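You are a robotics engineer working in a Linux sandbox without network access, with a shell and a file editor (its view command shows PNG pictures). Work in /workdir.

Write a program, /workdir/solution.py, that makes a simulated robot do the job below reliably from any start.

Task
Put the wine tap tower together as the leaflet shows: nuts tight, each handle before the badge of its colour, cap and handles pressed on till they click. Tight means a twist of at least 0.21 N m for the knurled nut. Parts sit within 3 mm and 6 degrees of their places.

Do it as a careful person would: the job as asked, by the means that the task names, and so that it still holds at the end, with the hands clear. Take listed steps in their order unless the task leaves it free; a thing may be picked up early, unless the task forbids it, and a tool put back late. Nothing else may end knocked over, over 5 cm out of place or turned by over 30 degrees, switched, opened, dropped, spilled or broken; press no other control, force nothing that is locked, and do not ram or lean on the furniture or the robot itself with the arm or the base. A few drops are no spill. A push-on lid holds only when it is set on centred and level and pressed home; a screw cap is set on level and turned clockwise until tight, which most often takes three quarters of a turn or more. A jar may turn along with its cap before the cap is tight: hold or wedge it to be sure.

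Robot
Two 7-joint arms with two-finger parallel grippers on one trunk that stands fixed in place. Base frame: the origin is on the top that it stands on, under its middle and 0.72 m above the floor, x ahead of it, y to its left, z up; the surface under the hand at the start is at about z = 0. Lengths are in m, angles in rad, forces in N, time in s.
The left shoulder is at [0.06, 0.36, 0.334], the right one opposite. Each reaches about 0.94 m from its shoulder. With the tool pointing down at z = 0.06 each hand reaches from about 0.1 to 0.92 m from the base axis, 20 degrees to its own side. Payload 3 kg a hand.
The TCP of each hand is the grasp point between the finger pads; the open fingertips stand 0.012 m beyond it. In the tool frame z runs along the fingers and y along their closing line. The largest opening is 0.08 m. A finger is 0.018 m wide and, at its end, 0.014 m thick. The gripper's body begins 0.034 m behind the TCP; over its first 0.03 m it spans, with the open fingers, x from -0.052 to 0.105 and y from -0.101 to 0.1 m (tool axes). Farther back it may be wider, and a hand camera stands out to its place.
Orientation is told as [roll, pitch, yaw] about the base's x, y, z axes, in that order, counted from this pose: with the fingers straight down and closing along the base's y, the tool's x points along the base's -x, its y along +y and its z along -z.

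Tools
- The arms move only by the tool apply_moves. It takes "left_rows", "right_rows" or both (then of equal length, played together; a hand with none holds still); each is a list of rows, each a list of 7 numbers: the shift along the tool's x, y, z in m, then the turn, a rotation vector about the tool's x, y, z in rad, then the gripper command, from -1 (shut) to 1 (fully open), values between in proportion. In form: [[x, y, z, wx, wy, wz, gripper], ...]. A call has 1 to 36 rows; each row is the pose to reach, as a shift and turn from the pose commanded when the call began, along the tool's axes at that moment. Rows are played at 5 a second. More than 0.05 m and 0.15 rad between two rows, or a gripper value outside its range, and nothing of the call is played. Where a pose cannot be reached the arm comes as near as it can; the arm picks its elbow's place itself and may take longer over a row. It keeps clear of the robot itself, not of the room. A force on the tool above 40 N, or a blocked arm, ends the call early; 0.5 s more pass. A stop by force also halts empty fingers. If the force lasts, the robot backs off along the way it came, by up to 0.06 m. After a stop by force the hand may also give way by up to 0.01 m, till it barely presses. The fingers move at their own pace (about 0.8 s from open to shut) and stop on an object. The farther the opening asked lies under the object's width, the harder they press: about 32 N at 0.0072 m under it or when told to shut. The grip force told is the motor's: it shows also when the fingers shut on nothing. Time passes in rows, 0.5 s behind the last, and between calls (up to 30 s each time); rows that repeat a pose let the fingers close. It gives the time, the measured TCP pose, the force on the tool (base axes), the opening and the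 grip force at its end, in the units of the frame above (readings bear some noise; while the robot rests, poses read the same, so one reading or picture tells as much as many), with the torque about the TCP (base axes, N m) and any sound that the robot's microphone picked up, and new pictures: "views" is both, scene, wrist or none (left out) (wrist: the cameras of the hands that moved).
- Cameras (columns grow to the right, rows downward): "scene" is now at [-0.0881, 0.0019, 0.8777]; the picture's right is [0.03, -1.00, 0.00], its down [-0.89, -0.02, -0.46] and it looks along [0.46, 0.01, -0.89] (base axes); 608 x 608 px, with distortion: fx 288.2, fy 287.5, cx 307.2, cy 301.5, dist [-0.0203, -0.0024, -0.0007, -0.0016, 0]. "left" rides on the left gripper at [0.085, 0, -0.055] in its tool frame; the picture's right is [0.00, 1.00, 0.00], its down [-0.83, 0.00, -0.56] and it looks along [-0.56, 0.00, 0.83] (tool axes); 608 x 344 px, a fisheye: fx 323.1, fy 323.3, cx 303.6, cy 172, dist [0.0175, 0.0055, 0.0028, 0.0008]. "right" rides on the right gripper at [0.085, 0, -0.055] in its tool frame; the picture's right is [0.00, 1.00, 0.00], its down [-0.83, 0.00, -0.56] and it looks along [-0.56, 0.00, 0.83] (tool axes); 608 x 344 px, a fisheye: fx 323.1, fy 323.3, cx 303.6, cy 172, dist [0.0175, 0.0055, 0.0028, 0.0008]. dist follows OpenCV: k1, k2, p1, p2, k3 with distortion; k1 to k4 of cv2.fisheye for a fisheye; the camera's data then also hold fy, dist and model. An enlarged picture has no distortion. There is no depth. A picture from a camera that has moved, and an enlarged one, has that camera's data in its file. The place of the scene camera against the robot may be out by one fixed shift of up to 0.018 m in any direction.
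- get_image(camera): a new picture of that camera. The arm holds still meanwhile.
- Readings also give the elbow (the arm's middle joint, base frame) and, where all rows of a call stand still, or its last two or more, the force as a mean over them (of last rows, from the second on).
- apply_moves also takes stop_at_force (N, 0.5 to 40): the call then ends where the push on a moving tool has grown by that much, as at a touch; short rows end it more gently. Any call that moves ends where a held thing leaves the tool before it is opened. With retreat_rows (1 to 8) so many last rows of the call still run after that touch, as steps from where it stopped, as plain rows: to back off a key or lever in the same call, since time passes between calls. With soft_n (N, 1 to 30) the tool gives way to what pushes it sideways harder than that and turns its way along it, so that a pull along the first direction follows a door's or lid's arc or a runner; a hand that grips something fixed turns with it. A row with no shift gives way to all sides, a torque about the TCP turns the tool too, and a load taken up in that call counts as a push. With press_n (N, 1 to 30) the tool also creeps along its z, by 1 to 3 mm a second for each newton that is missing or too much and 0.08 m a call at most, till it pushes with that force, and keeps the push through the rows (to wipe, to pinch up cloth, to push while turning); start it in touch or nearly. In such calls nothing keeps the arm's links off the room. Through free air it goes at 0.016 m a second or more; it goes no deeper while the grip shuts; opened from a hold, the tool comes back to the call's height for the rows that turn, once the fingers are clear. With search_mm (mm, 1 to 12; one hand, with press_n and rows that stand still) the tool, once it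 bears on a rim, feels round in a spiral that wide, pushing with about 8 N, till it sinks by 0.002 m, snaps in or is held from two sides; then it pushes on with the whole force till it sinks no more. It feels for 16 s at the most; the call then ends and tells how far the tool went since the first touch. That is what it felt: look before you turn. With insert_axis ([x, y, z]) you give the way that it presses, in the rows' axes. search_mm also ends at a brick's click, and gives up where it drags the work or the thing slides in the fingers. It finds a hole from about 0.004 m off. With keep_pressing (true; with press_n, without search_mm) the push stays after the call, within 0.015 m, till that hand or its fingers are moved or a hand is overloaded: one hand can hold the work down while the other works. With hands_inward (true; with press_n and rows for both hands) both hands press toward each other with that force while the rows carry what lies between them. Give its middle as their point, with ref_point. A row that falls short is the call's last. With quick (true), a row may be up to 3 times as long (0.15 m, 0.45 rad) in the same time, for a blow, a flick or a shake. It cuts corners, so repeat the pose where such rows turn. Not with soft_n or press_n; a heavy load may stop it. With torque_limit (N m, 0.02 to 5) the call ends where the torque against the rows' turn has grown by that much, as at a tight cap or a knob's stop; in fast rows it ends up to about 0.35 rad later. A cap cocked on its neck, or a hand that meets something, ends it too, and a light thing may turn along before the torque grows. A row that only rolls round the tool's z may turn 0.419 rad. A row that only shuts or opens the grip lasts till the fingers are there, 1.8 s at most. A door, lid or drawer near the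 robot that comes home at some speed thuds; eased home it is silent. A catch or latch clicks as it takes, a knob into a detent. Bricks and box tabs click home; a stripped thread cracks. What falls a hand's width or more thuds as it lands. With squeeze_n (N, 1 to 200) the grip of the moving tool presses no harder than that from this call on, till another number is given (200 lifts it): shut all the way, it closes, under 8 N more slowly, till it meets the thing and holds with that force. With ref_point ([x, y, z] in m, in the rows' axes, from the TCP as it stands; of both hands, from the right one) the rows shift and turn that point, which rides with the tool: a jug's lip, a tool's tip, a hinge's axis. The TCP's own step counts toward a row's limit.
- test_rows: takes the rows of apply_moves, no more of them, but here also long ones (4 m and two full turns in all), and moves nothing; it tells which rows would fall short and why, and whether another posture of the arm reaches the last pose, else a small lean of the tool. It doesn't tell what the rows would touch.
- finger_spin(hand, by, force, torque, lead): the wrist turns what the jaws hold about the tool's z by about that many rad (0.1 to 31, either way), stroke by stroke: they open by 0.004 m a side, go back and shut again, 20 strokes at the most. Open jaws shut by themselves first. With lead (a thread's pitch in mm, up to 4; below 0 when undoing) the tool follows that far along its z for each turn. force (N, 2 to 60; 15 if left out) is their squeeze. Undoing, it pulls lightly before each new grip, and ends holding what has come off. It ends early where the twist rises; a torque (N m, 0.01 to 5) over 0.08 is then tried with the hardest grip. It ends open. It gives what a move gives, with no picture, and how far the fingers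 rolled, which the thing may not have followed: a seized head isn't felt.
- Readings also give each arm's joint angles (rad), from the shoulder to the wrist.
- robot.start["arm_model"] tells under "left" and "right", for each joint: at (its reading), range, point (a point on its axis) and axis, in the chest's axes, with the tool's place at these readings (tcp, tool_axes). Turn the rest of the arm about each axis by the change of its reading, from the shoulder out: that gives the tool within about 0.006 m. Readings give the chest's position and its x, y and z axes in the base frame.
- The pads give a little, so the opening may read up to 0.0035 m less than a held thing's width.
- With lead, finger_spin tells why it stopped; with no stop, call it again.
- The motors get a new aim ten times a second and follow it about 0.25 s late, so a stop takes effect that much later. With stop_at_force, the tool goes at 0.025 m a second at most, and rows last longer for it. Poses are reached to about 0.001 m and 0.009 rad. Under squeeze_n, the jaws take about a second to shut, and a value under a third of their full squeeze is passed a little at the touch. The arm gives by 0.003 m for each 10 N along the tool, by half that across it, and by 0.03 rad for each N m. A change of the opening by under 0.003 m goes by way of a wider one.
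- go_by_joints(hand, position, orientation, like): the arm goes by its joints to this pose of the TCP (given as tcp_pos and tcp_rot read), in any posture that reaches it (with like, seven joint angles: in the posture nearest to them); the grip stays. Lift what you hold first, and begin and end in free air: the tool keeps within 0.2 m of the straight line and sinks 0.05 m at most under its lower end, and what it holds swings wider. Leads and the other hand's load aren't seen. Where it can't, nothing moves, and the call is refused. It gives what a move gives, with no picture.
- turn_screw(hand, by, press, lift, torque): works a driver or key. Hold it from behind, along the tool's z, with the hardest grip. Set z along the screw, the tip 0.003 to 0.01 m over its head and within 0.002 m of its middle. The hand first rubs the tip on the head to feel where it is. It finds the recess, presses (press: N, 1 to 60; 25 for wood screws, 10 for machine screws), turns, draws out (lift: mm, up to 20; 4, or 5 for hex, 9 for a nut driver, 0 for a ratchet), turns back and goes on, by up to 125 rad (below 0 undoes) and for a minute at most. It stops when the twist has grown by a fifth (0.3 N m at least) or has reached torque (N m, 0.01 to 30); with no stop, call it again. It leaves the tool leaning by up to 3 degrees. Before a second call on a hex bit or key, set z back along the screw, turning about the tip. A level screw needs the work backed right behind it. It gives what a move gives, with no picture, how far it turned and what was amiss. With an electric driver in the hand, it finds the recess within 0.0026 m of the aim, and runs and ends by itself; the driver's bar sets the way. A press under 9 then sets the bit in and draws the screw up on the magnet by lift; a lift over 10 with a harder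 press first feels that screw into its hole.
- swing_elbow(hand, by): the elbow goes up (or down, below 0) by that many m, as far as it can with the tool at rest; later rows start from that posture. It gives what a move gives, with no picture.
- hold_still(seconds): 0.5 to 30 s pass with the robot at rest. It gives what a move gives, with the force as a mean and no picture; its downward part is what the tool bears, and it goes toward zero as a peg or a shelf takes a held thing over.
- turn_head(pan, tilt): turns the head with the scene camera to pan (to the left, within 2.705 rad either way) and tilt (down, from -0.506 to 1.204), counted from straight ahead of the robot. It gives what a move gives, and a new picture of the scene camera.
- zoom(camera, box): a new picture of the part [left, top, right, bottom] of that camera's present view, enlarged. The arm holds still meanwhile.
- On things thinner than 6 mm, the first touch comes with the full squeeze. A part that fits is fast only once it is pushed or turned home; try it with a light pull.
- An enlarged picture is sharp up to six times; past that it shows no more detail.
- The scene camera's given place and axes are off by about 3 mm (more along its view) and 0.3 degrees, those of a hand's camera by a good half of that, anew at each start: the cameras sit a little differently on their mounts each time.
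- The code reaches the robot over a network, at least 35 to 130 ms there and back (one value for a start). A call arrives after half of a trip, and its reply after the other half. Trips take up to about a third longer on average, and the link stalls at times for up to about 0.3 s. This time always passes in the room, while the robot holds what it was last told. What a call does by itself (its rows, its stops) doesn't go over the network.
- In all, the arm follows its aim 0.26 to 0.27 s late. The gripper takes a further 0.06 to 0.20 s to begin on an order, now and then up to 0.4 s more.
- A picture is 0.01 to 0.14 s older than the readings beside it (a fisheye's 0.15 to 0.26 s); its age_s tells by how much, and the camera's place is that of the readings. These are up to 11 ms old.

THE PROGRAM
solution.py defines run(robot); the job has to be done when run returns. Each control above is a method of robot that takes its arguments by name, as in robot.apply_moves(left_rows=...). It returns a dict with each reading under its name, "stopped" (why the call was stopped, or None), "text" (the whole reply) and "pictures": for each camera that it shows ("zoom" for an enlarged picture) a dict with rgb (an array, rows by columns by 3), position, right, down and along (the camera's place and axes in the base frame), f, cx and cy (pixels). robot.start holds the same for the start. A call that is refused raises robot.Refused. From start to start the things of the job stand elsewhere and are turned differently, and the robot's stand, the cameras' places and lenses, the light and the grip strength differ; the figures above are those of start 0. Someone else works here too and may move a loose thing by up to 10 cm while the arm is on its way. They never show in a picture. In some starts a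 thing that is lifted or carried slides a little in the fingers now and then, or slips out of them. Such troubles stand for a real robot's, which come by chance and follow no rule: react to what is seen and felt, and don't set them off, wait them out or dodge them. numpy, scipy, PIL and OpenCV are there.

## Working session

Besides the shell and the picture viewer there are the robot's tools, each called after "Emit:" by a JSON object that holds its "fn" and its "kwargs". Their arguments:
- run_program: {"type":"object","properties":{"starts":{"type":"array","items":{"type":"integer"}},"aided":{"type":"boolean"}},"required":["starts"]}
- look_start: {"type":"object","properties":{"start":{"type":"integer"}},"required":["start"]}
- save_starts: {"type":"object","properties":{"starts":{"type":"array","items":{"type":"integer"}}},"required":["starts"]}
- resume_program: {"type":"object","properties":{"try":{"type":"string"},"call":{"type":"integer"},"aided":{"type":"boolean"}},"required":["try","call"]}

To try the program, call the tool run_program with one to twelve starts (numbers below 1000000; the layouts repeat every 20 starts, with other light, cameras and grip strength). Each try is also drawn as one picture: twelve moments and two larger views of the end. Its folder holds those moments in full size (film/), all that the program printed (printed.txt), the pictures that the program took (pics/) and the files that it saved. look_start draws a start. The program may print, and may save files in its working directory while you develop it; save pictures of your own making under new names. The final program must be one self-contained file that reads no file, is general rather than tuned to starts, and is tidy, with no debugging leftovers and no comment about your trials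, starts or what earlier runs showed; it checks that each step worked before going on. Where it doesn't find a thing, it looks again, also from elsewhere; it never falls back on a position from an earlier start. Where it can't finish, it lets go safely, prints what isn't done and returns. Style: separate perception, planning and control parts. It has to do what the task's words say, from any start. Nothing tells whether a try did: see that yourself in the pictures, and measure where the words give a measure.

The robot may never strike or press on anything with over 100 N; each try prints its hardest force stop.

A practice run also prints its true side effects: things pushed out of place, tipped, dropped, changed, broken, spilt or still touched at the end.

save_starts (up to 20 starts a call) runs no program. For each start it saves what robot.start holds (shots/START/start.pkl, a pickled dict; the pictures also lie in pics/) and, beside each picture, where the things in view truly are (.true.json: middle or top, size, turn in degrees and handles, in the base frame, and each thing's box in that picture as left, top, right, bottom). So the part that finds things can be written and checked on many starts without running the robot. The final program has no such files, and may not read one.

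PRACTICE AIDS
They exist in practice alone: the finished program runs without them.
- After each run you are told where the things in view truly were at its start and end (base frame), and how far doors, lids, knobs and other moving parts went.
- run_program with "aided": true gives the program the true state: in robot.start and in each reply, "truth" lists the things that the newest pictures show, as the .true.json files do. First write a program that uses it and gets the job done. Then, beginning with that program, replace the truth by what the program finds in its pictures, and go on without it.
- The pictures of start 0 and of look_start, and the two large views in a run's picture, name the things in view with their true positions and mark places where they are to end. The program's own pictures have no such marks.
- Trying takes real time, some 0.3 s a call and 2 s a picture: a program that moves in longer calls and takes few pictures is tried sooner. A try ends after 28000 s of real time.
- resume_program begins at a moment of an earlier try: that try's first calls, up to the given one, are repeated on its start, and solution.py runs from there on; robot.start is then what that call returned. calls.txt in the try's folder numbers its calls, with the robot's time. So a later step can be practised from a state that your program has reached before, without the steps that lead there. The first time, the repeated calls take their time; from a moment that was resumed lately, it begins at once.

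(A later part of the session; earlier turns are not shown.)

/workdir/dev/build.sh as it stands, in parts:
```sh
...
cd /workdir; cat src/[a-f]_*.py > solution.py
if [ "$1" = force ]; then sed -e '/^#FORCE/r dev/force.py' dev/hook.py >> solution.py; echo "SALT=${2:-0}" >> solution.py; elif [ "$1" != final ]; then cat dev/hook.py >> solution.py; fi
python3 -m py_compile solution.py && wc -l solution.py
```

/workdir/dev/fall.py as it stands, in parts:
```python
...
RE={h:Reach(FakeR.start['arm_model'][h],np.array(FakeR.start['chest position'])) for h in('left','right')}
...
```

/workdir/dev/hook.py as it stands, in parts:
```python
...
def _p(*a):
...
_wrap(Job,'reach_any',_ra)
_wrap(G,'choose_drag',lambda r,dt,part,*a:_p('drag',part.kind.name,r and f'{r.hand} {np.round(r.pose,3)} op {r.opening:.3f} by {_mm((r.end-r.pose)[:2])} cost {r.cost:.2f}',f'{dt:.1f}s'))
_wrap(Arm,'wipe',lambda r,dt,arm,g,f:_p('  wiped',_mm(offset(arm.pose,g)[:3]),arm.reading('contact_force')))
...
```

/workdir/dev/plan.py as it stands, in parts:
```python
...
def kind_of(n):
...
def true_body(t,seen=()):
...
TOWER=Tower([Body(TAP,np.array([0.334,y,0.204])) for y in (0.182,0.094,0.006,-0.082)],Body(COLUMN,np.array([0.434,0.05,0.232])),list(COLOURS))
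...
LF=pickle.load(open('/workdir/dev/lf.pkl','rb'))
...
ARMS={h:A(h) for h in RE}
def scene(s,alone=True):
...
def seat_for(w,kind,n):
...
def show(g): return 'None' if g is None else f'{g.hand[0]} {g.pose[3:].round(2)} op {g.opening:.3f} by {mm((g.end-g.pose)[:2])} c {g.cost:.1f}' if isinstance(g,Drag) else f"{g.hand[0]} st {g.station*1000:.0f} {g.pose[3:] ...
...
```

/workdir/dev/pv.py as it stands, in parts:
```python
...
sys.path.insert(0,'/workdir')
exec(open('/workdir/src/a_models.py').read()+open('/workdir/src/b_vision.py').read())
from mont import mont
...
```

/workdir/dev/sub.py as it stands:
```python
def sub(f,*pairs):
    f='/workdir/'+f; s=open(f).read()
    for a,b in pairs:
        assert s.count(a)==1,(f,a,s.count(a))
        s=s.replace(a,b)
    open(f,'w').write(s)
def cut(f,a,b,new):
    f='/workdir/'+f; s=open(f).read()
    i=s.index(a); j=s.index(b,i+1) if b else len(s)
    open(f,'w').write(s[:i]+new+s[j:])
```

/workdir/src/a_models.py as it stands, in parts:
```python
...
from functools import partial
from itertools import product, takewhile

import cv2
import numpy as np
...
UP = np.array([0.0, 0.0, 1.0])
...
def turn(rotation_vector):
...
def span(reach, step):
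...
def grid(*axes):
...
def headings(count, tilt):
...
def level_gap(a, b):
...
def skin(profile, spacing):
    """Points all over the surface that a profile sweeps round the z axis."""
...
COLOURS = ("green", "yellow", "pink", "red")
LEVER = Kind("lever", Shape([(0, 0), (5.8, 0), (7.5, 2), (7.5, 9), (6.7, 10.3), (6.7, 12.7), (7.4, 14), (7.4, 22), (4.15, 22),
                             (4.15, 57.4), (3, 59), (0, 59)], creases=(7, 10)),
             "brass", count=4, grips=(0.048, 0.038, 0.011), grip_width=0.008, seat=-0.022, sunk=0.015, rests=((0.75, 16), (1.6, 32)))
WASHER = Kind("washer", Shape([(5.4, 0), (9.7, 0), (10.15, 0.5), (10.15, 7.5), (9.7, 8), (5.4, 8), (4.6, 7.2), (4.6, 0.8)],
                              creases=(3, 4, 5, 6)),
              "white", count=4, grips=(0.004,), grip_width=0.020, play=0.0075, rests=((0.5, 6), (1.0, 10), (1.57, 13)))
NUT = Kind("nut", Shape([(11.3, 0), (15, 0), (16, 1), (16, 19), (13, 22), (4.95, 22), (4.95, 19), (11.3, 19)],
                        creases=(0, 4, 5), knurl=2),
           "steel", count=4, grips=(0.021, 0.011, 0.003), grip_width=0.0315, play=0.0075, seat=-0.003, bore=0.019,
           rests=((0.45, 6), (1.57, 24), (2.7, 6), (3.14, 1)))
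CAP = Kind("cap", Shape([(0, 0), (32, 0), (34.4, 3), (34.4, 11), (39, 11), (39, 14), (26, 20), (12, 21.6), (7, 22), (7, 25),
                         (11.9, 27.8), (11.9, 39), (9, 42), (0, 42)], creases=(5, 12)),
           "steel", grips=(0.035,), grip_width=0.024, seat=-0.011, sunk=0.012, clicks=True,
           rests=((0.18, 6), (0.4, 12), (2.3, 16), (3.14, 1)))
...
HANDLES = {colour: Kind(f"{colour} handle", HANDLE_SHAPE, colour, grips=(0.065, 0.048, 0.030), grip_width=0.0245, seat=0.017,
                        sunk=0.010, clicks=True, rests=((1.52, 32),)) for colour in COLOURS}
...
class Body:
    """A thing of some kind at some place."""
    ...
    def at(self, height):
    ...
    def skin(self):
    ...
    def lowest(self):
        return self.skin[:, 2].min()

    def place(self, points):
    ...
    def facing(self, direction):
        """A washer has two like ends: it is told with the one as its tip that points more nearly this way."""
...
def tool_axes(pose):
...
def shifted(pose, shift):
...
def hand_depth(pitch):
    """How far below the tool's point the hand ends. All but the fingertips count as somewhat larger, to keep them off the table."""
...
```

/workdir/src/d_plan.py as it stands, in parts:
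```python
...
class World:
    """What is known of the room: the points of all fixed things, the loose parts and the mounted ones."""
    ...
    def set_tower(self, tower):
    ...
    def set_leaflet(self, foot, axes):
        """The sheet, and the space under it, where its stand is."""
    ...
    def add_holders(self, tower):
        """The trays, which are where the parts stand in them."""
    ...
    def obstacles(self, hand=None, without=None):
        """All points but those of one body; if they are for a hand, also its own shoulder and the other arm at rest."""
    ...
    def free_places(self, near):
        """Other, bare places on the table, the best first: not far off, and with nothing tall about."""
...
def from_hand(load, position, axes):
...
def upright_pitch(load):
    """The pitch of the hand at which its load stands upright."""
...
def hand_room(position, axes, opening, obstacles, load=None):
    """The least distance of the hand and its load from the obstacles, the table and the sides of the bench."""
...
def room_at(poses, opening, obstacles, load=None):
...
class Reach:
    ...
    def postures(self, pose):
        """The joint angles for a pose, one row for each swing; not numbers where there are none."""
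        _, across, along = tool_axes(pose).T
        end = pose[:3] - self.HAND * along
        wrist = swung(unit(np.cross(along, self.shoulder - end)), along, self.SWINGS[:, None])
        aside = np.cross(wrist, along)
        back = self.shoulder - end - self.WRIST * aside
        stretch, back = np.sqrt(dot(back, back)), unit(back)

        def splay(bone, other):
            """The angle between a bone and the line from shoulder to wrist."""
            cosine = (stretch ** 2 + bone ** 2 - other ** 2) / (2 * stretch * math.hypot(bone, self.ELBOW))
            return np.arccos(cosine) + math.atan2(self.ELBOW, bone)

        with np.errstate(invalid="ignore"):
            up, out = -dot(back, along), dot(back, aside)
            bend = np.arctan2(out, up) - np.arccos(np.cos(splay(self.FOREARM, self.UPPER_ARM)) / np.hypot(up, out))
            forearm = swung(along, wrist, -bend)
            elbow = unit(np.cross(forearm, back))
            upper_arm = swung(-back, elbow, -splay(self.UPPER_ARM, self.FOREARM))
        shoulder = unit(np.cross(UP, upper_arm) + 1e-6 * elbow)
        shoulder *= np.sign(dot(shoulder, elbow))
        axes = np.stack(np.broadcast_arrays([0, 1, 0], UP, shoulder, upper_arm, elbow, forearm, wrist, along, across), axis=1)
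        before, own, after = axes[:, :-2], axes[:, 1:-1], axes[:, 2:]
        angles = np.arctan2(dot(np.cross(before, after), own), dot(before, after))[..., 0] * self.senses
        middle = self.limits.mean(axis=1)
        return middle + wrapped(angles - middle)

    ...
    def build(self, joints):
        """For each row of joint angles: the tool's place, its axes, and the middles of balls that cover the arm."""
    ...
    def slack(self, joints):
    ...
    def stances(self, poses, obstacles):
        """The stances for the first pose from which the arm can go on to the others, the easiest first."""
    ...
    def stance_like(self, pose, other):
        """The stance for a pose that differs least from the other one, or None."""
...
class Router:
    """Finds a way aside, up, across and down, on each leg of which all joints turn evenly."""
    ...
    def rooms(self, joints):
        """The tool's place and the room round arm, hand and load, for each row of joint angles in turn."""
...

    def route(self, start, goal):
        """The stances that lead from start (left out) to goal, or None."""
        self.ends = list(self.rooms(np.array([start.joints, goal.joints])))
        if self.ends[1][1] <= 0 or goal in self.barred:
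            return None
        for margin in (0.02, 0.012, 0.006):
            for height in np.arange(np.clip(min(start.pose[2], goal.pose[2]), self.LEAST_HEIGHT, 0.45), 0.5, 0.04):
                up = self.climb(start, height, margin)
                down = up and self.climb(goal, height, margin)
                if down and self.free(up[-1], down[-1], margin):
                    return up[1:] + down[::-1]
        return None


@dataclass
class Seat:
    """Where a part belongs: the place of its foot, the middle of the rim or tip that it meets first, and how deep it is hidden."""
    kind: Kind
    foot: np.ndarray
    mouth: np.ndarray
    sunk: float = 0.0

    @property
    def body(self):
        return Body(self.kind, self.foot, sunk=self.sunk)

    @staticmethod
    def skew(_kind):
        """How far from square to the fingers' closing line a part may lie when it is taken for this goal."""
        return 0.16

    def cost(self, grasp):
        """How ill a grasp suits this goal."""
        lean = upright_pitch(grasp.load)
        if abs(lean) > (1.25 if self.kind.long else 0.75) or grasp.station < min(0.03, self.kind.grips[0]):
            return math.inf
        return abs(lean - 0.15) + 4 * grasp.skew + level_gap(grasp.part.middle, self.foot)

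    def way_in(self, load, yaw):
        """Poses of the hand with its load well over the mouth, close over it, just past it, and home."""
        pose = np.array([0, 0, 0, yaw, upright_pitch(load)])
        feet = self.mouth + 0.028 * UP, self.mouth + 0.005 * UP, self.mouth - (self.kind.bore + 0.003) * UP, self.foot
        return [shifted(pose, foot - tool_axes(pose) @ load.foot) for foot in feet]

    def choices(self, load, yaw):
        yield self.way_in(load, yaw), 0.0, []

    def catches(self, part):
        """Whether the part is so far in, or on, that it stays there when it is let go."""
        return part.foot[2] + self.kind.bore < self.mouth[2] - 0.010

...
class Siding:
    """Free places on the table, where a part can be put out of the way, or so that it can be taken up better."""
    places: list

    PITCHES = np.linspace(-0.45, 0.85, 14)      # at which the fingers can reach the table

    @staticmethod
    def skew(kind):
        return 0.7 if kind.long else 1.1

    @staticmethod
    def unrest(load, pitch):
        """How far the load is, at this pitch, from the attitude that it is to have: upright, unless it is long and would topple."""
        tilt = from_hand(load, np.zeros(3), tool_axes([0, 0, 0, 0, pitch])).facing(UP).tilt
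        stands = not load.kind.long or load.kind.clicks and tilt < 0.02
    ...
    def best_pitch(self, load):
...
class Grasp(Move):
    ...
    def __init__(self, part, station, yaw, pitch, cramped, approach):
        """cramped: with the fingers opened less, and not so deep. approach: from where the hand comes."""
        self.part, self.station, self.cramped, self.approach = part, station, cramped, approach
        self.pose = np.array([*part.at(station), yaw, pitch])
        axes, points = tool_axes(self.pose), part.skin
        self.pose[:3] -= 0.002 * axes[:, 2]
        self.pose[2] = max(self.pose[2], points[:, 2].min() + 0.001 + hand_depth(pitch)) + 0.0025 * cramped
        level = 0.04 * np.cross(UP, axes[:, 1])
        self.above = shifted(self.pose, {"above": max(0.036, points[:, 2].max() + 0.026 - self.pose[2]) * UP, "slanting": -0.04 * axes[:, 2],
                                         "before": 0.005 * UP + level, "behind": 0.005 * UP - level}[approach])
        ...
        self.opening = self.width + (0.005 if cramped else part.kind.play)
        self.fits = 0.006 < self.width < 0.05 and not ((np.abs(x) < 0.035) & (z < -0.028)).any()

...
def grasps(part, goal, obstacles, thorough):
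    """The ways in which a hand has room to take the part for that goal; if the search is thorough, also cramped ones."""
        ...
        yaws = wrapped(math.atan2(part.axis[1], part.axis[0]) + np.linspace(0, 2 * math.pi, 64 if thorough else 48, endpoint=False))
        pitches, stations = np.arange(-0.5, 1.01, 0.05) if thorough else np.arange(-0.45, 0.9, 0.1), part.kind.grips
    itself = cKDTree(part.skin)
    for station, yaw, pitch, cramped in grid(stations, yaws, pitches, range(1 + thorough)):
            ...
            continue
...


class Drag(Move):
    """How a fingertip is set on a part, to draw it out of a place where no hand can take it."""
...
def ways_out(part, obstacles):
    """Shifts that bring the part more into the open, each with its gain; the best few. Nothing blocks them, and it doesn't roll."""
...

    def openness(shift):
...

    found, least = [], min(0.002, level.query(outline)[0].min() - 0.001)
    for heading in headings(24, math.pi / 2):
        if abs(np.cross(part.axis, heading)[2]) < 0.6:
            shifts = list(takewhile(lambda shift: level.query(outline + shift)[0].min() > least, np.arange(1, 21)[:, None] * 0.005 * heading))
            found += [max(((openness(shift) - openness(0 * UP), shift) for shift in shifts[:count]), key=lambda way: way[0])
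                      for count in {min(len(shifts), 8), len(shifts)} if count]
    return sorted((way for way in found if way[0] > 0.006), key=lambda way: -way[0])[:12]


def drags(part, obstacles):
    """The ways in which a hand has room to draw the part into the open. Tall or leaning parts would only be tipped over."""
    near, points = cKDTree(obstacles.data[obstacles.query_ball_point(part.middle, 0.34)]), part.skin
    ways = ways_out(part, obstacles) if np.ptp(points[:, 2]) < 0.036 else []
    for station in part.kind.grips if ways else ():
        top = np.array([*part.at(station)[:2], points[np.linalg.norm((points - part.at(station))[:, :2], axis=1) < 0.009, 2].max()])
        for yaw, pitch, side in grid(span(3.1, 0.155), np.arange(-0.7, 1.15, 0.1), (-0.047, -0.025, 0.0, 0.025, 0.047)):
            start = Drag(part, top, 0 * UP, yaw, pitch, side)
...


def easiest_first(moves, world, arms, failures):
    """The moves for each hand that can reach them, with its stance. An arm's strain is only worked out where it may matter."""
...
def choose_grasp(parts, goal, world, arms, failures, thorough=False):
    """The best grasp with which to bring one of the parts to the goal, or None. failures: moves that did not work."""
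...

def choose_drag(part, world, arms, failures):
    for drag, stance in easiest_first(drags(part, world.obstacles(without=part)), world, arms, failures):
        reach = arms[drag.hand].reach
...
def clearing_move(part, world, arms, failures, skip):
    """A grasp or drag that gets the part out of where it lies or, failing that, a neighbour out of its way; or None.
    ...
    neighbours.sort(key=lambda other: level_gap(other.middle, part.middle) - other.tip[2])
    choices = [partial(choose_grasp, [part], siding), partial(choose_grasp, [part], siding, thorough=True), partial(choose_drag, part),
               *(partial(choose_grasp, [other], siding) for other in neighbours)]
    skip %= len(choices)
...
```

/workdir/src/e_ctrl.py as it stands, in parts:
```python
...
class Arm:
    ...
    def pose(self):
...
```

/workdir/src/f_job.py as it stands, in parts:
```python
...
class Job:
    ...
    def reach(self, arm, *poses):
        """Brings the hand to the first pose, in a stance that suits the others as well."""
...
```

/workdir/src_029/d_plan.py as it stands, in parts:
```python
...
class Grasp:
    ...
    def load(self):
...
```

```bash
cd /workdir; export OMP_NUM_THREADS=1 OPENBLAS_NUM_THREADS=1; cat > dev/hard.py <<'E'
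import sys; ids=sys.argv[1:]; sys.argv=['x','lib']
exec(open('/workdir/dev/plan.py').read())
CASES=[(0,197,LEVER,2),(1,174,WASHER,2),(1,370,LEVER,1),(2,457,HANDLES['yellow'],1),(2,508,LEVER,3),(3,118,CAP,0),(3,438,HANDLES['pink'],2),(4,179,WASHER,2),(4,264,NUT,2),(4,311,LEVER,0),(4,449,HANDLES['yellow'],1),(5,120,CAP,0),(1,468,WASHER,0)]
def case(i):
    n,call,kind,tap=CASES[i]
    w=World(RE,np.array([-0.088,0,0.878])); w.set_tower(TOWER); w.set_leaflet(*LF[n])
    first=next(x for x in S if x['id'].split('.')[0]==str(n))['before']
    cap=Body(CAP,np.array([0.402,-0.25,0.009]),sunk=CAP.sunk,score=1)
    w.loose=[true_body(t) for t in first if kind_of(t['name'])]+[cap]; w.add_holders(TOWER)
    fs=[f for f in sorted(glob.glob(f'/workdir/runs/034_start{n}/k*surveyF*.pkl')) if call-40<int(os.path.basename(f)[1:5])<=call]
    found=[b for f in fs for b in kl(f)[1] if b.kind is kind and (kind is CAP or not any(o.kind is kind and np.linalg.norm(o.middle-b.middle)<0.004 for o in w.loose))]
    part=max(found,key=lambda b:b.score)
    w.loose=[b for b in w.loose if not (b.kind is CAP or b.kind is kind and kind.count==1)]+[part]
    seat=seat_for(w,kind,tap)
    if kind is not CAP: w.mounted=w.mounted[:1]+[Body(LEVER,TOWER.taps[tap].foot+LEVER.seat*UP)]*(kind is not LEVER)
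    return w,part,seat
def work2(i):
    w,part,seat=case(i); t=time.process_time()
    g=choose_grasp([part],seat,w,ARMS,[]); how='direct'
    if g is None:
        sd=Siding(w.free_places(part.middle)); g=clearing_move(part,w,ARMS,[],0); how='NONE' if g is None else 'drag' if isinstance(g,Drag) else 'aside' if g.part is part else 'neighbour '+g.part.kind.name
        if isinstance(g,Grasp): how+=f' unrest {sd.unrest(g.load,sd.best_pitch(g.load)):.2f}'
    return i,CASES[i][:2],part.kind.name[-6:],how,np.round(part.middle,3),round(math.degrees(part.tilt)),round(math.degrees(math.atan2(part.axis[1],part.axis[0]))),show(g),round(time.process_time()-t)
if ids!=['lib']:
    with Pool(2) as P:
        for o in P.imap(work2,[int(i) for i in ids] or range(len(CASES))): print(*o,flush=True)
E
time python3 dev/hard.py
```

```text
0 (0, 197) lever drag [ 0.454 -0.003  0.008] 87 165 r [ 2.94 -0.6 ] op 0.080 by [96.6, -25.9] c 0.1 36
1 (1, 174) washer neighbour washer unrest 0.00 [0.166 0.349 0.005] 0 0 l st 4 [0.4 0.5] lean 0.50 skew 0.00 w 20 above c 1.0 16
2 (1, 370) lever drag [0.397 0.392 0.008] 89 109 l [ 0. -0.] op 0.000 by [0.0, 90.0] c 0.2 48
3 (2, 457) handle NONE [ 0.348 -0.113  0.051] 0 0 None 18
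4 (2, 508) lever aside unrest 0.21 [ 0.229 -0.025  0.019] 90 113 r st 11 [-0.49 -0.15] lean 1.41 skew 0.63 w 25 slanting cramped c 4.7 24
5 (3, 118) cap aside unrest 0.24 [ 0.403 -0.252  0.035] 15 90 r st 35 [0.5  0.05] lean -0.08 skew 0.23 w 26 above cramped c 2.4 20
6 (3, 438) handle direct [ 0.36  -0.321  0.021] 87 33 r st 65 [0.58 0.65] lean -0.86 skew 0.00 w 25 above c 3.4 1
7 (4, 179) washer drag [0.41  0.27  0.004] 0 0 l [0.31 0.5 ] op 0.036 by [0.0, 50.0] c 1.3 24
8 (4, 264) nut aside unrest 1.00 [ 0.304 -0.236  0.024] 91 137 l st 11 [-3.11  0.45] lean -1.15 skew 0.71 w 37 slanting c 6.6 10
9 (4, 311) lever drag [0.309 0.185 0.017] 95 -167 r [-3.1  0.5] op 0.080 by [-48.3, 12.9] c 2.2 48
10 (4, 449) handle NONE [ 0.312 -0.051  0.054] 0 0 None 17
11 (5, 120) cap NONE [ 0.49  -0.365  0.023] 137 87 None 1
12 (1, 468) washer aside unrest 0.65 [0.307 0.347 0.018] 35 61 r st 4 [ 0.37 -0.5 ] lean -1.00 skew 0.37 w 21 above cramped c 5.6 13
real	2m24.266s
user	4m39.021s
sys	0m0.883s
```

```bash
cd /workdir; export OMP_NUM_THREADS=1 OPENBLAS_NUM_THREADS=1; python3 - <<'E'
exec(open('/workdir/dev/sub.py').read())
sub('src/d_plan.py',
('''        pitches, stations = np.arange(-0.5, 1.01, 0.05) if thorough else np.arange(-0.45, 0.9, 0.1), part.kind.grips
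''','''        pitches, stations = np.arange(-0.9, 1.46, 0.05) if thorough else np.arange(-0.45, 0.9, 0.1), part.kind.grips
        pitches = [pitch for pitch in pitches if hand_depth(pitch) < max(0.019, np.ptp(part.skin[:, 2]) - 0.005)]
'''))
E
(timeout 550 python3 dev/hard.py 3 10; timeout 400 python3 dev/plan.py 0.9 3.7 5.4 7.4 10.8 0.2 2.8 3.2 6.2) 2>&1 | cut -c1-170
```

```text
3 (2, 457) handle aside unrest 0.22 [ 0.348 -0.113  0.051] 0 0 l st 48 [ 1.08 -0.9 ] lean -0.90 skew 0.00 w 25 above c 2.2 41
10 (4, 449) handle NONE [ 0.312 -0.051  0.054] 0 0 None 40
0.9 handle NONE [ 0.356 -0.028  0.053] 0 0 None 78
3.7 handle NONE [ 0.432 -0.018  0.011] 86 171 None 49
5.4 lever NONE [0.463 0.623 0.007] 90 154 None 9
7.4 lever NONE [0.338 0.125 0.02 ] 90 -90 None 71
10.8 lever NONE [0.381 0.211 0.007] 90 -97 None 51
0.2 washer NONE [0.348 0.119 0.017] 0 0 None 29
2.8 washer NONE [0.295 0.071 0.022] 90 62 None 29
3.2 washer NONE [0.382 0.044 0.009] 7 115 None 35
6.2 washer NONE [0.35  0.057 0.017] 0 0 None 38
Counter({('washer', 'NONE'): 4, ('lever', 'NONE'): 3, ('handle', 'NONE'): 2}) 43.22222222222222
```

```bash
cd /workdir; export OMP_NUM_THREADS=1 OPENBLAS_NUM_THREADS=1; cat > dev/why.py <<'E'
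import sys; IDS=sys.argv[1:]; sys.argv=['x','lib']
exec(open('/workdir/dev/hard.py').read())
def get(id):
    if '.' not in id: return case(int(id))
    w,part=scene(next(s for s in S if s['id']==id)); k=part.kind
    return w,part,seat_for(w,k,COLOURS.index(k.colour) if k.colour in COLOURS else 3)
def why(id):
    w,part,seat=get(id); sd=Siding(w.free_places(part.middle)); out=[f'{id} {part.kind.name} {mm(part.middle)}']
    for name,moves in (('grasps',list(grasps(part,sd,w.obstacles(without=part),True))),('drags',list(drags(part,w.obstacles(without=part))))):
        ok=[(h,m,st) for h in ARMS for ob in [w.obstacles(h)] for m in moves for st in ARMS[h].reach.stances(m.way,ob)[:1]]
        free=[(h,m) for h in ARMS for m in moves if ARMS[h].reach.stances(m.way,cKDTree([[9,9,9]]))]
        out.append(f'  {name} {len(moves)} kin {len(free)} stance {len(ok)} ways {len(ways_out(part,w.obstacles(without=part)))}')
        if moves: P=np.array([m.pose[3:] for m in moves]); out.append(f'    yaw {sorted(set(P[:,0].round(1).tolist()))} pitch {P[:,1].min():.2f}..{P[:,1].max():.2f}')
        for h,m,st in ok[::max(1,len(ok)//4)][:4]:
            m.hand=h; out.append('    '+show(m)+f' route {bool(Router(ARMS[h].reach,m.opening,w.obstacles(h)).route(ARMS[h].stance,st))}')
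    return '\n'.join(out)
if IDS!=['lib']:
    with Pool(2) as P:
        for o in P.imap(why,IDS): print(o,flush=True)
E
timeout 570 python3 dev/why.py 6.2 0.2 2.8 7.4 0.9 10 3.2 10.8 3.7 2>&1 | cut -c1-200
```

```text
6.2 washer [350.0, 57.0, 17.0]
  grasps 0 kin 0 stance 0 ways 11
  drags 0 kin 0 stance 0 ways 11
0.2 washer [348.0, 119.0, 17.0]
  grasps 0 kin 0 stance 0 ways 12
  drags 1 kin 1 stance 0 ways 12
    yaw [-3.1] pitch 0.90..0.90
2.8 washer [295.0, 71.0, 22.0]
  grasps 0 kin 0 stance 0 ways 10
  drags 30 kin 45 stance 3 ways 10
    yaw [-3.1, -2.9, -2.8, -2.6, -2.5, -2.3, -2.2, -0.5, -0.3, -0.2, 0.0, 0.2, 2.2, 2.3, 2.5, 2.6, 2.8, 2.9, 3.1] pitch -0.70..1.10
    r [2.17 0.9 ] op 0.080 by [-15.0, -26.0] c 0.5 route False
    r [2.17 1.  ] op 0.080 by [-15.0, -26.0] c 1.0 route False
    r [2.33 0.9 ] op 0.080 by [-15.0, -26.0] c 0.5 route False
7.4 lever [338.0, 125.0, 20.0]
  grasps 0 kin 0 stance 0 ways 11
  drags 6 kin 9 stance 0 ways 11
    yaw [-3.1, -2.9, 2.9, 3.1] pitch 0.90..1.00
0.9 yellow handle [356.0, -28.0, 53.0]
  grasps 308 kin 486 stance 0 ways 12
    yaw [-3.1, -3.0, -2.9, -2.8, -2.7, 3.0] pitch 1.10..1.45
  drags 0 kin 0 stance 0 ways 12
10 yellow handle [311.5, -51.0, 54.0]
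  grasps 0 kin 0 stance 0 ways 12
  drags 0 kin 0 stance 0 ways 12
3.2 washer [382.0, 44.0, 9.0]
  grasps 0 kin 0 stance 0 ways 12
  drags 0 kin 0 stance 0 ways 12
10.8 lever [381.0, 211.0, 7.0]
  grasps 0 kin 0 stance 0 ways 4
  drags 0 kin 0 stance 0 ways 4
3.7 red handle [432.0, -18.0, 11.0]
  grasps 0 kin 0 stance 0 ways 8
  drags 8 kin 8 stance 0 ways 8
    yaw [-1.6, -1.4, -1.2, -1.1, -0.9] pitch 1.00..1.10
```

```bash
cd /workdir; export OMP_NUM_THREADS=1 OPENBLAS_NUM_THREADS=1; cat > /tmp/t2.py <<'E'
import sys; sys.argv=['x','lib']
exec(open('/workdir/dev/why.py').read())
def best(id):
    w,part,seat=get(id); ob=w.obstacles(without=part); near=cKDTree(ob.data[ob.query_ball_point(part.middle,0.34)]); pts=part.skin
    rng=np.random.default_rng(0); out=[]
    tops=[np.array([*part.at(s)[:2], pts[np.linalg.norm((pts - part.at(s))[:, :2], axis=1) < 0.009, 2].max()]) for s in part.kind.grips]
    def f(v,top):
        yaw,pitch,roll,side=v; side=np.clip(side,-0.047,0.047)
        ax=tool_axes([0,0,0,yaw,pitch])@turn([roll,0,0]); op=max(0,2*abs(side)-0.014)
        corner=np.array([-0.009*np.sign(ax[2,0]),side-0.007*np.clip(ax[2,1]*20,-1,1),0.012]); p=top-ax@corner
        balls=p-np.outer([0.147,0.207,0.247],ax[:,2])
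        return min(hand_room(p,ax,op,near),1),(near.query(balls)[0]-[0.05,0.054,0.05]).min()
    for R in (0,0.6):
        C=[(min(f(v,t)),v,k) for k,t in enumerate(tops) for v in rng.uniform([-3.14,-0.9,-R,-0.047],[3.14,1.3,R,0.047],(2500//len(tops),4))]
        C.sort(key=lambda c:-c[0]); res=[]
        for sc,v,k in C[:4]:
            for it in range(200):
                u=v+rng.normal(size=4)*[0.1,0.05,0.05*(R>0),0.008]*rng.choice([1,0.3]); s=min(f(u,tops[k]))
                if s>sc: sc,v=s,u
            res.append((sc,v,k))
        sc,v,k=max(res,key=lambda r:r[0]); out.append(f'R{R} {mm(f(v,tops[k]))} {v.round(2)} st{k}')
    return id,mm(part.middle),out
with Pool(2) as P:
    for o in P.imap(best,'6.2 0.2 2.8 7.4 3.2 10.8 3.7 1'.split()): print(*o,flush=True)
E
timeout 570 python3 /tmp/t2.py
```

```text
6.2 [350.0, 57.0, 17.0] ['R0 [6.2, 16.0] [ 3.1   0.93  0.   -0.01] st0', 'R0.6 [6.7, 25.8] [-3.04  0.95 -0.37 -0.04] st0']
0.2 [348.0, 119.0, 17.0] ['R0 [6.3, 24.5] [-3.11  0.91  0.    0.02] st0', 'R0.6 [0.0, 8.2] [ 0.18  1.18 -0.01  0.02] st0']
2.8 [295.0, 71.0, 22.0] ['R0 [13.4, 14.4] [ 2.85  0.88  0.   -0.02] st0', 'R0.6 [14.0, 37.9] [ 0.05 -0.69  0.26  0.03] st0']
7.4 [338.0, 125.0, 20.0] ['R0 [10.7, 35.8] [ 3.14  0.94  0.   -0.01] st2', 'R0.6 [10.4, 33.8] [-3.19  0.95 -0.03 -0.01] st2']
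3.2 [382.0, 44.0, 9.0] ['R0 [0.0, 6.6] [-0.68  1.06  0.    0.01] st0', 'R0.6 [0.0, 5.4] [-0.29  0.97 -0.14  0.02] st0']
10.8 [381.0, 211.0, 7.0] ['R0 [0.0, 11.3] [-3.05  1.    0.    0.04] st0', 'R0.6 [2.9, 54.7] [ 2.68  0.88 -0.48 -0.04] st2']
3.7 [432.0, -18.0, 11.0] ['R0 [1.2, 3.8] [-1.29  1.12  0.    0.03] st0', 'R0.6 [3.7, 21.7] [-1.62  0.98  0.43 -0.04] st1']
1 [166.1, 348.6, 5.1] ['R0 [9.3, 51.4] [0.44 0.67 0.   0.05] st0', 'R0.6 [9.8, 51.5] [0.39 0.68 0.06 0.05] st0']
```

```bash
cd /workdir; export OMP_NUM_THREADS=1 OPENBLAS_NUM_THREADS=1; cat > /tmp/t2.py <<'E'
import sys; sys.argv=['x','lib']
exec(open('/workdir/dev/why.py').read())
print(RE['left'].limits.round(2).tolist())
for id,(yaw,pitch,side),st in (('6.2',(3.1,0.93,-0.01),0),('0.2',(-3.11,0.91,0.02),0),('7.4',(3.14,0.94,-0.01),2),('1',(0.44,0.67,0.047),0)):
    w,part,seat=get(id); pts=part.skin; s=part.kind.grips[st]
    top=np.array([*part.at(s)[:2], pts[np.linalg.norm((pts - part.at(s))[:, :2], axis=1) < 0.009, 2].max()])
    d=Drag(part,top,np.array([-0.05,0,0]),yaw,pitch,side); print(id,mm(d.pose[:3]),mm(room_at([d.above],d.opening,w.obstacles(without=part))))
    for h,R_ in RE.items():
        R2=copy(R_); R2.SWINGS=span(3.1,0.15); ob=w.obstacles(h)
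        P=R2.postures(d.pose); sl=R2.slack(P); ok=sl>0.04
        balls=R2.build(P[ok])[2]; g=np.minimum(ob.query(balls)[0],balls[...,2])-R2.RADII
        for i in np.argsort(-g.min(axis=1))[:2]: print('  ',h,R2.SWINGS[ok][i].round(2),P[ok][i].round(2),np.round(g[i]*1000).astype(int),mm(ob.data[ob.query(balls[i,g[i].argmin()])[1]]))
        print('     swings',R2.SWINGS[ok].round(1)[[0,-1]] if ok.any() else None)
E
timeout 570 python3 /tmp/t2.py; sed -n 268,276p src/d_plan.py
```

```text
[[-2.86, 2.86], [-1.73, 1.73], [-2.86, 2.86], [0.1, 3.04], [-2.86, 2.86], [-0.58, 3.12], [-3.65, 2.08]]
6.2 [345.3, 47.2, 35.4] 3.0
   left -0.6 [ 2.28  1.11 -0.78  2.71  0.64 -0.39 -1.97] [-44  22 -42 -43 -34 -33  14  64  42  16  24] [-47.0, 59.8, 457.6]
   left -0.45 [ 2.32  1.14 -0.83  2.73  0.49 -0.37 -1.82] [-38  31 -44 -40 -34 -21  27  72  42  16  24] [-55.1, 54.9, 336.4]
     swings [-1.  1.]
   right -0.75 [ 2.27  1.03 -1.08  2.4  -0.95  0.09 -0.63] [ -9 -27 -32 -33   5  25  43  31  42  16  24] [26.8, 0.0, 364.0]
   right 0.15 [ 2.4   1.2  -0.99  2.48  0.19 -0.01 -1.53] [ 42 -21 -40 -36 -32 -27 -12  33  42  16  24] [-83.6, -28.6, 333.7]
     swings [-0.9  0.9]
0.2 [343.4, 138.9, 35.5] 2.6
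   left 0.0 [ 2.36  1.26 -0.92  2.93  0.   -0.53 -1.29] [-29  39 -51   1  19  31   9  49  63  58  24] [-32.4, 59.8, 298.3]
   left 0.15 [ 2.41  1.31 -0.98  2.93 -0.16 -0.53 -1.14] [-19  48 -52   0  28  24  10  43  63  58  24] [-32.4, 59.8, 298.3]
     swings [-0.2  0.2]
   right -0.9 [ 1.77  0.73 -0.59  2.11 -1.35  0.51 -0.56] [-28  64  19  53  60  61  31  28  63  58  24] [-13.1, -50.2, 500.9]
   right 0.3 [ 2.35  1.27 -0.99  2.23  0.39  0.12 -1.76] [ 28 -33 -37 -32 -33 -33  -9  31  63  58  24] [-90.0, 9.9, 333.2]
     swings [-0.9  0.8]
7.4 [333.5, 133.5, 41.8] 7.0
   left 0.3 [ 2.52  1.39 -1.03  2.94 -0.32 -0.53 -0.95] [ 19  84 -31  -1  40  12   9  48  67  48  34] [-51.4, 54.9, 296.5]
   left 0.15 [ 2.49  1.33 -0.98  2.95 -0.16 -0.52 -1.1 ] [  6  76 -36   0  33  16   4  53  67  48  34] [-51.4, 54.9, 296.5]
     swings [-0.3  0.3]
   right -0.9 [ 1.55  0.64 -0.32  2.13 -1.45  0.72 -0.52] [  9 108  52  71  72  67  43  43  67  48  34] [-0.4, -36.9, 522.2]
   right 0.0 [ 2.36  1.2  -1.03  2.26  0.    0.15 -1.42] [ 26 -31 -34 -31 -26 -25 -13  33  67  48  34] [-33.1, 0.0, 360.5]
     swings [-0.9  0.8]
1 [186.4, 306.2, 24.1] 9.0
   left -0.75 [ 1.42  0.44 -1.01  2.99  1.15  0.94 -0.38] [146 117 117  67 105  48   9  48  72 103  52] [330.2, 192.3, 204.0]
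   left 0.75 [-1.71  0.9   1.01  2.99 -1.15  0.94  1.12] [144 146 116  69   4 -24  -9  50  72 103  52] [164.9, 416.7, 305.8]
     swings [-0.9  0.9]
   right -0.15 [ 0.79  1.37  0.86  1.02 -0.37  1.45  0.98] [132  52  48  46  87  68  48  35  72 103  52] [328.3, 195.9, 192.0]
   right 0.0 [0.96 1.23 0.51 1.03 0.   1.41 0.83] [ 87  96  97  87  66  48  34  44  72 103  52] [139.8, 330.8, 255.0]
     swings [-0.3  0.3]
                               block(position, axes, (-0.07, -0.12, -0.15), (0.125, 0.12, 0.025), 0.025)])

    def arm_room(self, balls, obstacles):
        gaps = np.minimum(balls[..., 2], BENCH_SIDE - np.abs(balls[..., 1]))
        gaps = np.minimum(gaps, obstacles.query(balls, distance_upper_bound=AMPLE + self.RADII.max())[0])
        return np.minimum((gaps - self.RADII).min(axis=1), AMPLE)

    def slack(self, joints):
        return np.minimum(joints - self.limits[:, 0], self.limits[:, 1] - joints).min(axis=-1)
```

```bash
cd /workdir; export OMP_NUM_THREADS=1 OPENBLAS_NUM_THREADS=1; sed -n 278,292p src/d_plan.py; grep -n "SWINGS" src/* dev/*.py | cut -c1-140; timeout 300 python3 dev/why.py 1 8 | cut -c1-200
```

```text
    def stances(self, poses, obstacles):
        """The stances for the first pose from which the arm can go on to the others, the easiest first."""
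        postures = np.array([self.postures(pose) for pose in poses])
        slack = self.slack(postures).min(axis=0)
        swings, postures, slack = self.SWINGS[slack > 0.04], postures[:, slack > 0.04], slack[slack > 0.04]
        if not len(swings):
            return []
        room = np.min([self.arm_room(self.build(joints)[2], obstacles) for joints in postures], axis=0)
        strains = (0.4 * np.abs(swings) + 0.15 * np.abs(postures[0, :, 2]) + 3 * np.maximum(0.16 - slack, 0)
                   + 25 * np.maximum(0.025 - room, 0))
        return [Stance(poses[0], postures[0, index], strains[index]) for index in np.argsort(strains) if room[index] > 0.005]

    def stance_like(self, pose, other):
        """The stance for a pose that differs least from the other one, or None."""
        postures = self.postures(pose)
src/d_plan.py:202:    SWINGS = span(1.2, 0.075)       # of the wrist round the hand's axis, from the side that faces the shoulder
src/d_plan.py:216:        wrist = swung(unit(np.cross(along, self.shoulder - end)), along, self.SWINGS[:, None])
src/d_plan.py:241:        return Stance(pose, self.postures(pose)[len(self.SWINGS) // 2])
src/d_plan.py:282:        swings, postures, slack = self.SWINGS[slack > 0.04], postures[:, slack > 0.04], slack[slack > 0.04]
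1 washer [166.1, 348.6, 5.1]
  grasps 0 kin 0 stance 0 ways 12
  drags 2 kin 0 stance 0 ways 12
    yaw [-2.9, 2.8] pitch -0.40..-0.40
8 nut [303.9, -236.5, 23.6]
  grasps 16 kin 16 stance 7 ways 12
    yaw [-3.1, -0.1, 0.0, 3.1] pitch -0.55..0.55
    l st 11 [3.08 0.5 ] lean -1.09 skew 0.63 w 37 slanting c 4.5 route False
    l st 11 [-3.11  0.45] lean -1.15 skew 0.71 w 37 slanting c 4.8 route True
    l st 11 [-3.11  0.45] lean -1.15 skew 0.71 w 37 above cramped c 5.6 route True
    l st 11 [-3.11  0.45] lean -1.15 skew 0.71 w 37 slanting cramped c 5.6 route True
  drags 237 kin 251 stance 8 ways 12
    yaw [-3.1, -2.9, -2.8, -2.6, -0.6, -0.5, -0.3, -0.2, 0.0, 0.2, 0.3, 0.5, 2.3, 2.5, 2.6, 2.8, 2.9, 3.1] pitch -0.70..1.10
    l [-0.31 -0.5 ] op 0.080 by [-70.7, 70.7] c -1.0 route True
    l [2.79 0.5 ] op 0.036 by [-86.6, 50.0] c -1.1 route False
    l [2.79 0.6 ] op 0.000 by [-96.6, 25.9] c -1.5 route True
    l [2.94 0.5 ] op 0.036 by [-70.7, 70.7] c -0.6 route False
```

```bash
cd /workdir; export OMP_NUM_THREADS=1 OPENBLAS_NUM_THREADS=1; cat > /tmp/e2.py <<'E'
exec(open('/workdir/dev/sub.py').read())
sub('src/a_models.py',
('''        return self.skin[:, 2].min()
''','''        return self.foot[2] + (self.kind.shape.profile @ [-math.sin(self.tilt), self.axis[2]]).min()

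    @property
    def highest(self):
        return self.foot[2] + (self.kind.shape.profile @ [math.sin(self.tilt), self.axis[2]]).max()
'''),
('"steel", grips=(0.035,), grip_width=0.024','"steel", grips=(0.035, -0.003), grip_width=0.024'))
sub('src/d_plan.py',
('''    SWINGS = span(1.2, 0.075)       # of the wrist round the hand's axis, from the side that faces the shoulder
''','''    # How far the wrist is swung round the hand's axis, from the side that faces the shoulder, and whether it is bent the usual way.
    BENDS, SWINGS = grid([1, -1], span(1.2, 0.075)).T[..., None]
'''),
('along, self.SWINGS[:, None])','along, self.SWINGS)'),
('bend = np.arctan2(out, up) - np.arccos(','bend = np.arctan2(out, up) - self.BENDS * np.arccos('),
('[len(self.SWINGS) // 2])','[len(self.SWINGS) // 4])'),
('''        swings, postures, slack = self.SWINGS[slack > 0.04], postures[:, slack > 0.04], slack[slack > 0.04]
        if not len(swings):
''','''        twists = (self.BENDS * np.abs(self.SWINGS) + 1.5 * (1 - self.BENDS))[:, 0]
        twists, postures, slack = twists[slack > 0.04], postures[:, slack > 0.04], slack[slack > 0.04]
        if not len(twists):
'''),
('''        strains = (0.4 * np.abs(swings) + 0.15 * np.abs(postures[0, :, 2]) + 3 * np.maximum(0.16 - slack, 0)
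                   + 25 * np.maximum(0.025 - room, 0))
''','''        strains = 0.4 * twists + 0.15 * np.abs(postures[0, :, 2]) + 3 * np.maximum(0.16 - slack, 0) + 25 * np.maximum(0.025 - room, 0)
'''),
('''    def route(self, start, goal):
        """The stances that lead from start (left out) to goal, or None."""
        self.ends = list(self.rooms(np.array([start.joints, goal.joints])))
        if self.ends[1][1] <= 0 or goal in self.barred:
            return None
        for margin in (0.02, 0.012, 0.006):
''','''    def over(self, start, goal):
        for margin in (0.02, 0.012, 0.006):
'''),
('''                    return up[1:] + down[::-1]
        return None
''','''                    return up[1:] + down[::-1]
        return None

    def wriggle(self, end):
        """Stances that lead from a tight place to one with open air above it, found step by step; or None."""
        steps = np.concatenate([np.diag([0.012, 0.006, 0.008, 0.08, 0.07]) * sign for sign in (1, -1)])
        steps[:, :3] = steps[:, :3] @ turn(end.pose[3] * UP).T
        queue, tried = [(0.0, 0, [end])], {(end.pose + 1e-6).round(4).tobytes()}
        while queue and len(tried) < 1500:
            way = heapq.heappop(queue)[2]
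            above = self.reach.stance_like(shifted(way[-1].pose, max(0.02, 0.33 - way[-1].pose[2]) * UP), way[-1])
            if above and self.free(way[-1], above, 0.006):
                return self.shortened(way)
            for pose in way[-1].pose + steps:
                if (key := (pose + 1e-6).round(4).tobytes()) not in tried:
                    tried.add(key)
                    stance = self.reach.stance_like(pose, way[-1])
                    if stance and self.free(way[-1], stance, 0.003):
                        (_, room), = self.rooms(stance.joints[None])
                        heapq.heappush(queue, (-level_gap(pose, end.pose) - 0.5 * pose[2] - 2 * room, len(tried), way + [stance]))
        return None

    def shortened(self, way):
        if len(way) < 3:
            return way
        farthest = next(index for index in range(len(way) - 1, 0, -1) if self.free(way[0], way[index], 0.003))
        return way[:1] + self.shortened(way[farthest:])

    def route(self, start, goal):
        """The stances that lead from start (left out) to goal, or None."""
        self.ends = list(self.rooms(np.array([start.joints, goal.joints])))
        if self.ends[1][1] <= 0 or goal in self.barred:
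            return None
        if way := self.over(start, goal):
            return way
        into = self.wriggle(goal)
        out = into and self.wriggle(start)
        way = out and len(out + into) > 2 and self.over(out[-1], into[-1])
        return out[1:] + way + into[-2::-1] if way else None
'''),
('''    PITCHES = np.linspace(-0.45, 0.85, 14)      # at which the fingers can reach the table

''',''),
('''    @staticmethod
    def unrest(load, pitch):
        """How far the load is, at this pitch, from the attitude that it is to have: upright, unless it is long and would topple."""
        tilt = from_hand(load, np.zeros(3), tool_axes([0, 0, 0, 0, pitch])).facing(UP).tilt
        stands = not load.kind.long or load.kind.clicks and tilt < 0.02
        return tilt if stands else 0.2 + abs(tilt - math.pi / 2)

    def best_pitch(self, load):
        pitches = [np.clip(upright_pitch(load), *self.PITCHES[[0, -1]]), *self.PITCHES]
        return min(pitches, key=lambda pitch: self.unrest(load, pitch) + 0.1 * abs(pitch))
''','''    @staticmethod
    def unrest(load, pitch):
        """How far the load is, at this pitch, from the attitude that it is to have: upright, unless it is long and would topple."""
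        part = from_hand(load, np.zeros(3), tool_axes([0, 0, 0, 0, pitch])).facing(UP)
        if hand_depth(pitch) > max(0.018, 0.002 - part.lowest):
            return math.inf
        stands = not load.kind.long or load.kind.clicks and part.tilt < 0.02
        return part.tilt if stands else 0.2 + abs(part.tilt - math.pi / 2)

    def best_pitch(self, load):
        pitches = [np.clip(upright_pitch(load), -0.65, 1.05), *np.linspace(-0.65, 1.05, 18)]
        return min(pitches, key=lambda pitch: self.unrest(load, pitch) + 0.1 * abs(pitch))
'''),
('max(self.pose[2], points[:, 2].min() + 0.001','max(self.pose[2], part.lowest + 0.001'),
('max(0.036, points[:, 2].max() + 0.026 - self.pose[2])','max(0.036, part.highest + 0.026 - self.pose[2])'),
('0.006 < self.width < 0.05 and','0.006 < self.width < 0.07 and'),
('max(0.019, np.ptp(part.skin[:, 2]) - 0.005)','max(0.019, part.highest - part.lowest - 0.005)'),
('''    found, least = [], min(0.002, level.query(outline)[0].min() - 0.001)
    for heading in headings(24, math.pi / 2):
        if abs(np.cross(part.axis, heading)[2]) < 0.6:
            shifts = list(takewhile(lambda shift: level.query(outline + shift)[0].min() > least, np.arange(1, 21)[:, None] * 0.005 * heading))
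            found += [max(((openness(shift) - openness(0 * UP), shift) for shift in shifts[:count]), key=lambda way: way[0])
                      for count in {min(len(shifts), 8), len(shifts)} if count]
    return sorted((way for way in found if way[0] > 0.006), key=lambda way: -way[0])[:12]
''','''    least = min(0.002, level.query(outline)[0].min() - 0.001)
    tracks = [list(takewhile(lambda shift: level.query(outline + shift)[0].min() > least, np.arange(1, 21)[:, None] * 0.005 * heading))
              for heading in headings(24, math.pi / 2) if abs(np.cross(part.axis, heading)[2]) < 0.6]
    tracks = [[(openness(shift) - openness(0 * UP), shift) for shift in track] for track in tracks if track]
    found = {way[0]: way for count in (5, 10, 20)
             for way in heapq.nlargest(6, (max(track[:count], key=itemgetter(0)) for track in tracks), key=itemgetter(0))}
    return [found[gain] for gain in sorted(found, reverse=True) if gain > 0.005]
'''),
('''def drags(part, obstacles):
''','''def drags(part, obstacles, thorough):
'''),
('if np.ptp(points[:, 2]) < 0.036 else []','if part.highest - part.lowest < 0.036 else []\n    step = 0.5 if thorough else 1.0'),
('grid(span(3.1, 0.155), np.arange(-0.7, 1.15, 0.1), (-0.047, -0.025, 0.0, 0.025, 0.047))','grid(span(math.pi, step * math.pi / 20)[1:], np.arange(-0.7, 1.15, step * 0.1), span(0.047, step * 0.0235))'),
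('''def choose_drag(part, world, arms, failures):
    for drag, stance in easiest_first(drags(part, world.obstacles(without=part)), world, arms, failures):''',
'''def choose_drag(part, world, arms, failures, thorough=False):
    for drag, stance in easiest_first(drags(part, world.obstacles(without=part), thorough), world, arms, failures):'''),
('''partial(choose_drag, part),
               *(partial''','''partial(choose_drag, part),
               partial(choose_drag, part, thorough=True), *(partial'''))
sub('src/a_models.py',('from itertools import product, takewhile\n','from itertools import product, takewhile\nfrom operator import itemgetter\n'))
sub('dev/why.py',("drags(part,w.obstacles(without=part))","drags(part,w.obstacles(without=part),True)"),("f' route {bool(Router(ARMS[h].reach,m.opening,w.obstacles(h)).route(ARMS[h].stance,st))}')","f' j {st.joints.round(1)} route {len((r:=Router(ARMS[h].reach,m.opening,w.obstacles(h))).route(ARMS[h].stance,st) or [])} {len(r.known)} {mm(r.ends[1][1])}')"))
sub('dev/hook.py',("lambda r,dt,part,*a:_p('drag',","lambda r,dt,part,*a,**k:_p('drag',*k,"))
E
python3 /tmp/e2.py; head -c 600 dev/fall.py; echo; (timeout 570 python3 dev/why.py 6.2 0.2 2.8 7.4 0.9 11 2>&1 | cut -c1-170)
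```

```text
__name__='x'
exec(open('/workdir/dev/leaf.py').read())
__name__='__main__'
import os
def shifts_all():
    if not os.path.exists('/workdir/dev/hs.pkl'): pickle.dump({n:head_shift(n) for n in (0,1,2,3,4,5,6,7,9,10,11,12)},open('/workdir/dev/hs.pkl','wb'))
    return pickle.load(open('/workdir/dev/hs.pkl','rb'))
HS=shifts_all()
class FakeR:
    start=pickle.load(open('/workdir/shots/0/start.pkl','rb'))
RE={h:Reach(FakeR.start['arm_model'][h],np.array(FakeR.start['chest position'])) for h in('left','right')}
RESTING=cKDTree(np.concatenate([r.skin_at_rest() for r in RE.values()]))
def traces_of(s,
6.2 washer [350.0, 57.0, 17.0]
  grasps 0 kin 0 stance 0 ways 13
  drags 12 kin 24 stance 10 ways 13
    yaw [-3.1, -3.0, 2.9, 3.0, 3.1] pitch 0.95..1.00
    l [2.91 0.95] op 0.009 by [-8.7, -5.0] c 1.3 j [ 0.6  0.4  0.4  2.7 -2.3  1.  -0.2] route 5 1216 1.0
    l [2.98 0.95] op 0.000 by [-8.7, -5.0] c 1.2 j [ 0.7  0.4  0.2  2.7 -2.2  0.9 -0.2] route 5 1979 1.1
    l [3.06 0.95] op 0.000 by [-8.7, -5.0] c 0.9 j [ 1.   0.4  0.   2.6 -2.1  0.9 -0.2] route 5 1113 4.2
    r [2.98 0.95] op 0.009 by [-8.7, -5.0] c 1.0 j [ 0.4  0.7  0.7  2.3 -1.8  1.3 -0.4] route 4 3898 2.5
0.2 washer [348.0, 119.0, 17.0]
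  grasps 0 kin 0 stance 0 ways 14
  drags 9 kin 18 stance 6 ways 14
    yaw [-3.1, -3.0, 3.0, 3.1] pitch 0.90..0.95
    l [-3.06  0.95] op 0.009 by [-48.3, 12.9] c 0.8 j [ 1.2  0.3 -0.2  2.8 -2.1  0.9 -0. ] route 10 4234 4.2
    l [2.98 0.95] op 0.009 by [-48.3, 12.9] c 0.9 j [ 0.7  0.3  0.2  2.8 -2.4  1.  -0.1] route 0 3151 1.3
    l [3.06 0.95] op 0.009 by [-48.3, 12.9] c 0.8 j [ 0.8  0.3  0.1  2.8 -2.3  0.9 -0.1] route 0 5252 4.2
    l [3.06 0.95] op 0.033 by [-24.1, 6.5] c 1.3 j [ 0.8  0.3  0.1  2.8 -2.3  0.9 -0.1] route 7 3335 4.2
2.8 washer [295.0, 71.0, 22.0]
  grasps 0 kin 0 stance 0 ways 13
  drags 263 kin 501 stance 72 ways 13
    yaw [-3.1, -3.0, -2.9, -2.8, -2.7, -2.6, -2.5, -2.4, -2.3, -2.2, -0.5, -0.4, -0.3, -0.2, -0.1, 0.0, 0.1, 0.2, 2.1, 2.2, 2.3, 2.4, 2.5, 2.6, 2.7, 2.8, 2.9, 3.0, 3.1] p
    l [-3.06  0.6 ] op 0.033 by [-21.7, -12.5] c 1.0 j [ 0.2  0.4  0.8  2.7 -1.8  0.7 -0.5] route 4 1315 1.9
    l [2.51 1.05] op 0.009 by [-5.2, -19.3] c 1.0 j [ 1.3  0.3 -0.2  2.9 -2.7  1.   0.1] route 0 2919 0.8
    l [3.06 0.6 ] op 0.009 by [-21.7, -12.5] c 0.4 j [-0.1  0.4  1.   2.7 -2.   0.8 -0.6] route 5 2590 4.6
    r [2.2  0.85] op 0.080 by [-21.7, -12.5] c 0.4 j [ 0.3  1.1  1.1  2.  -1.3  1.9 -0. ] route 4 723 4.2
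```

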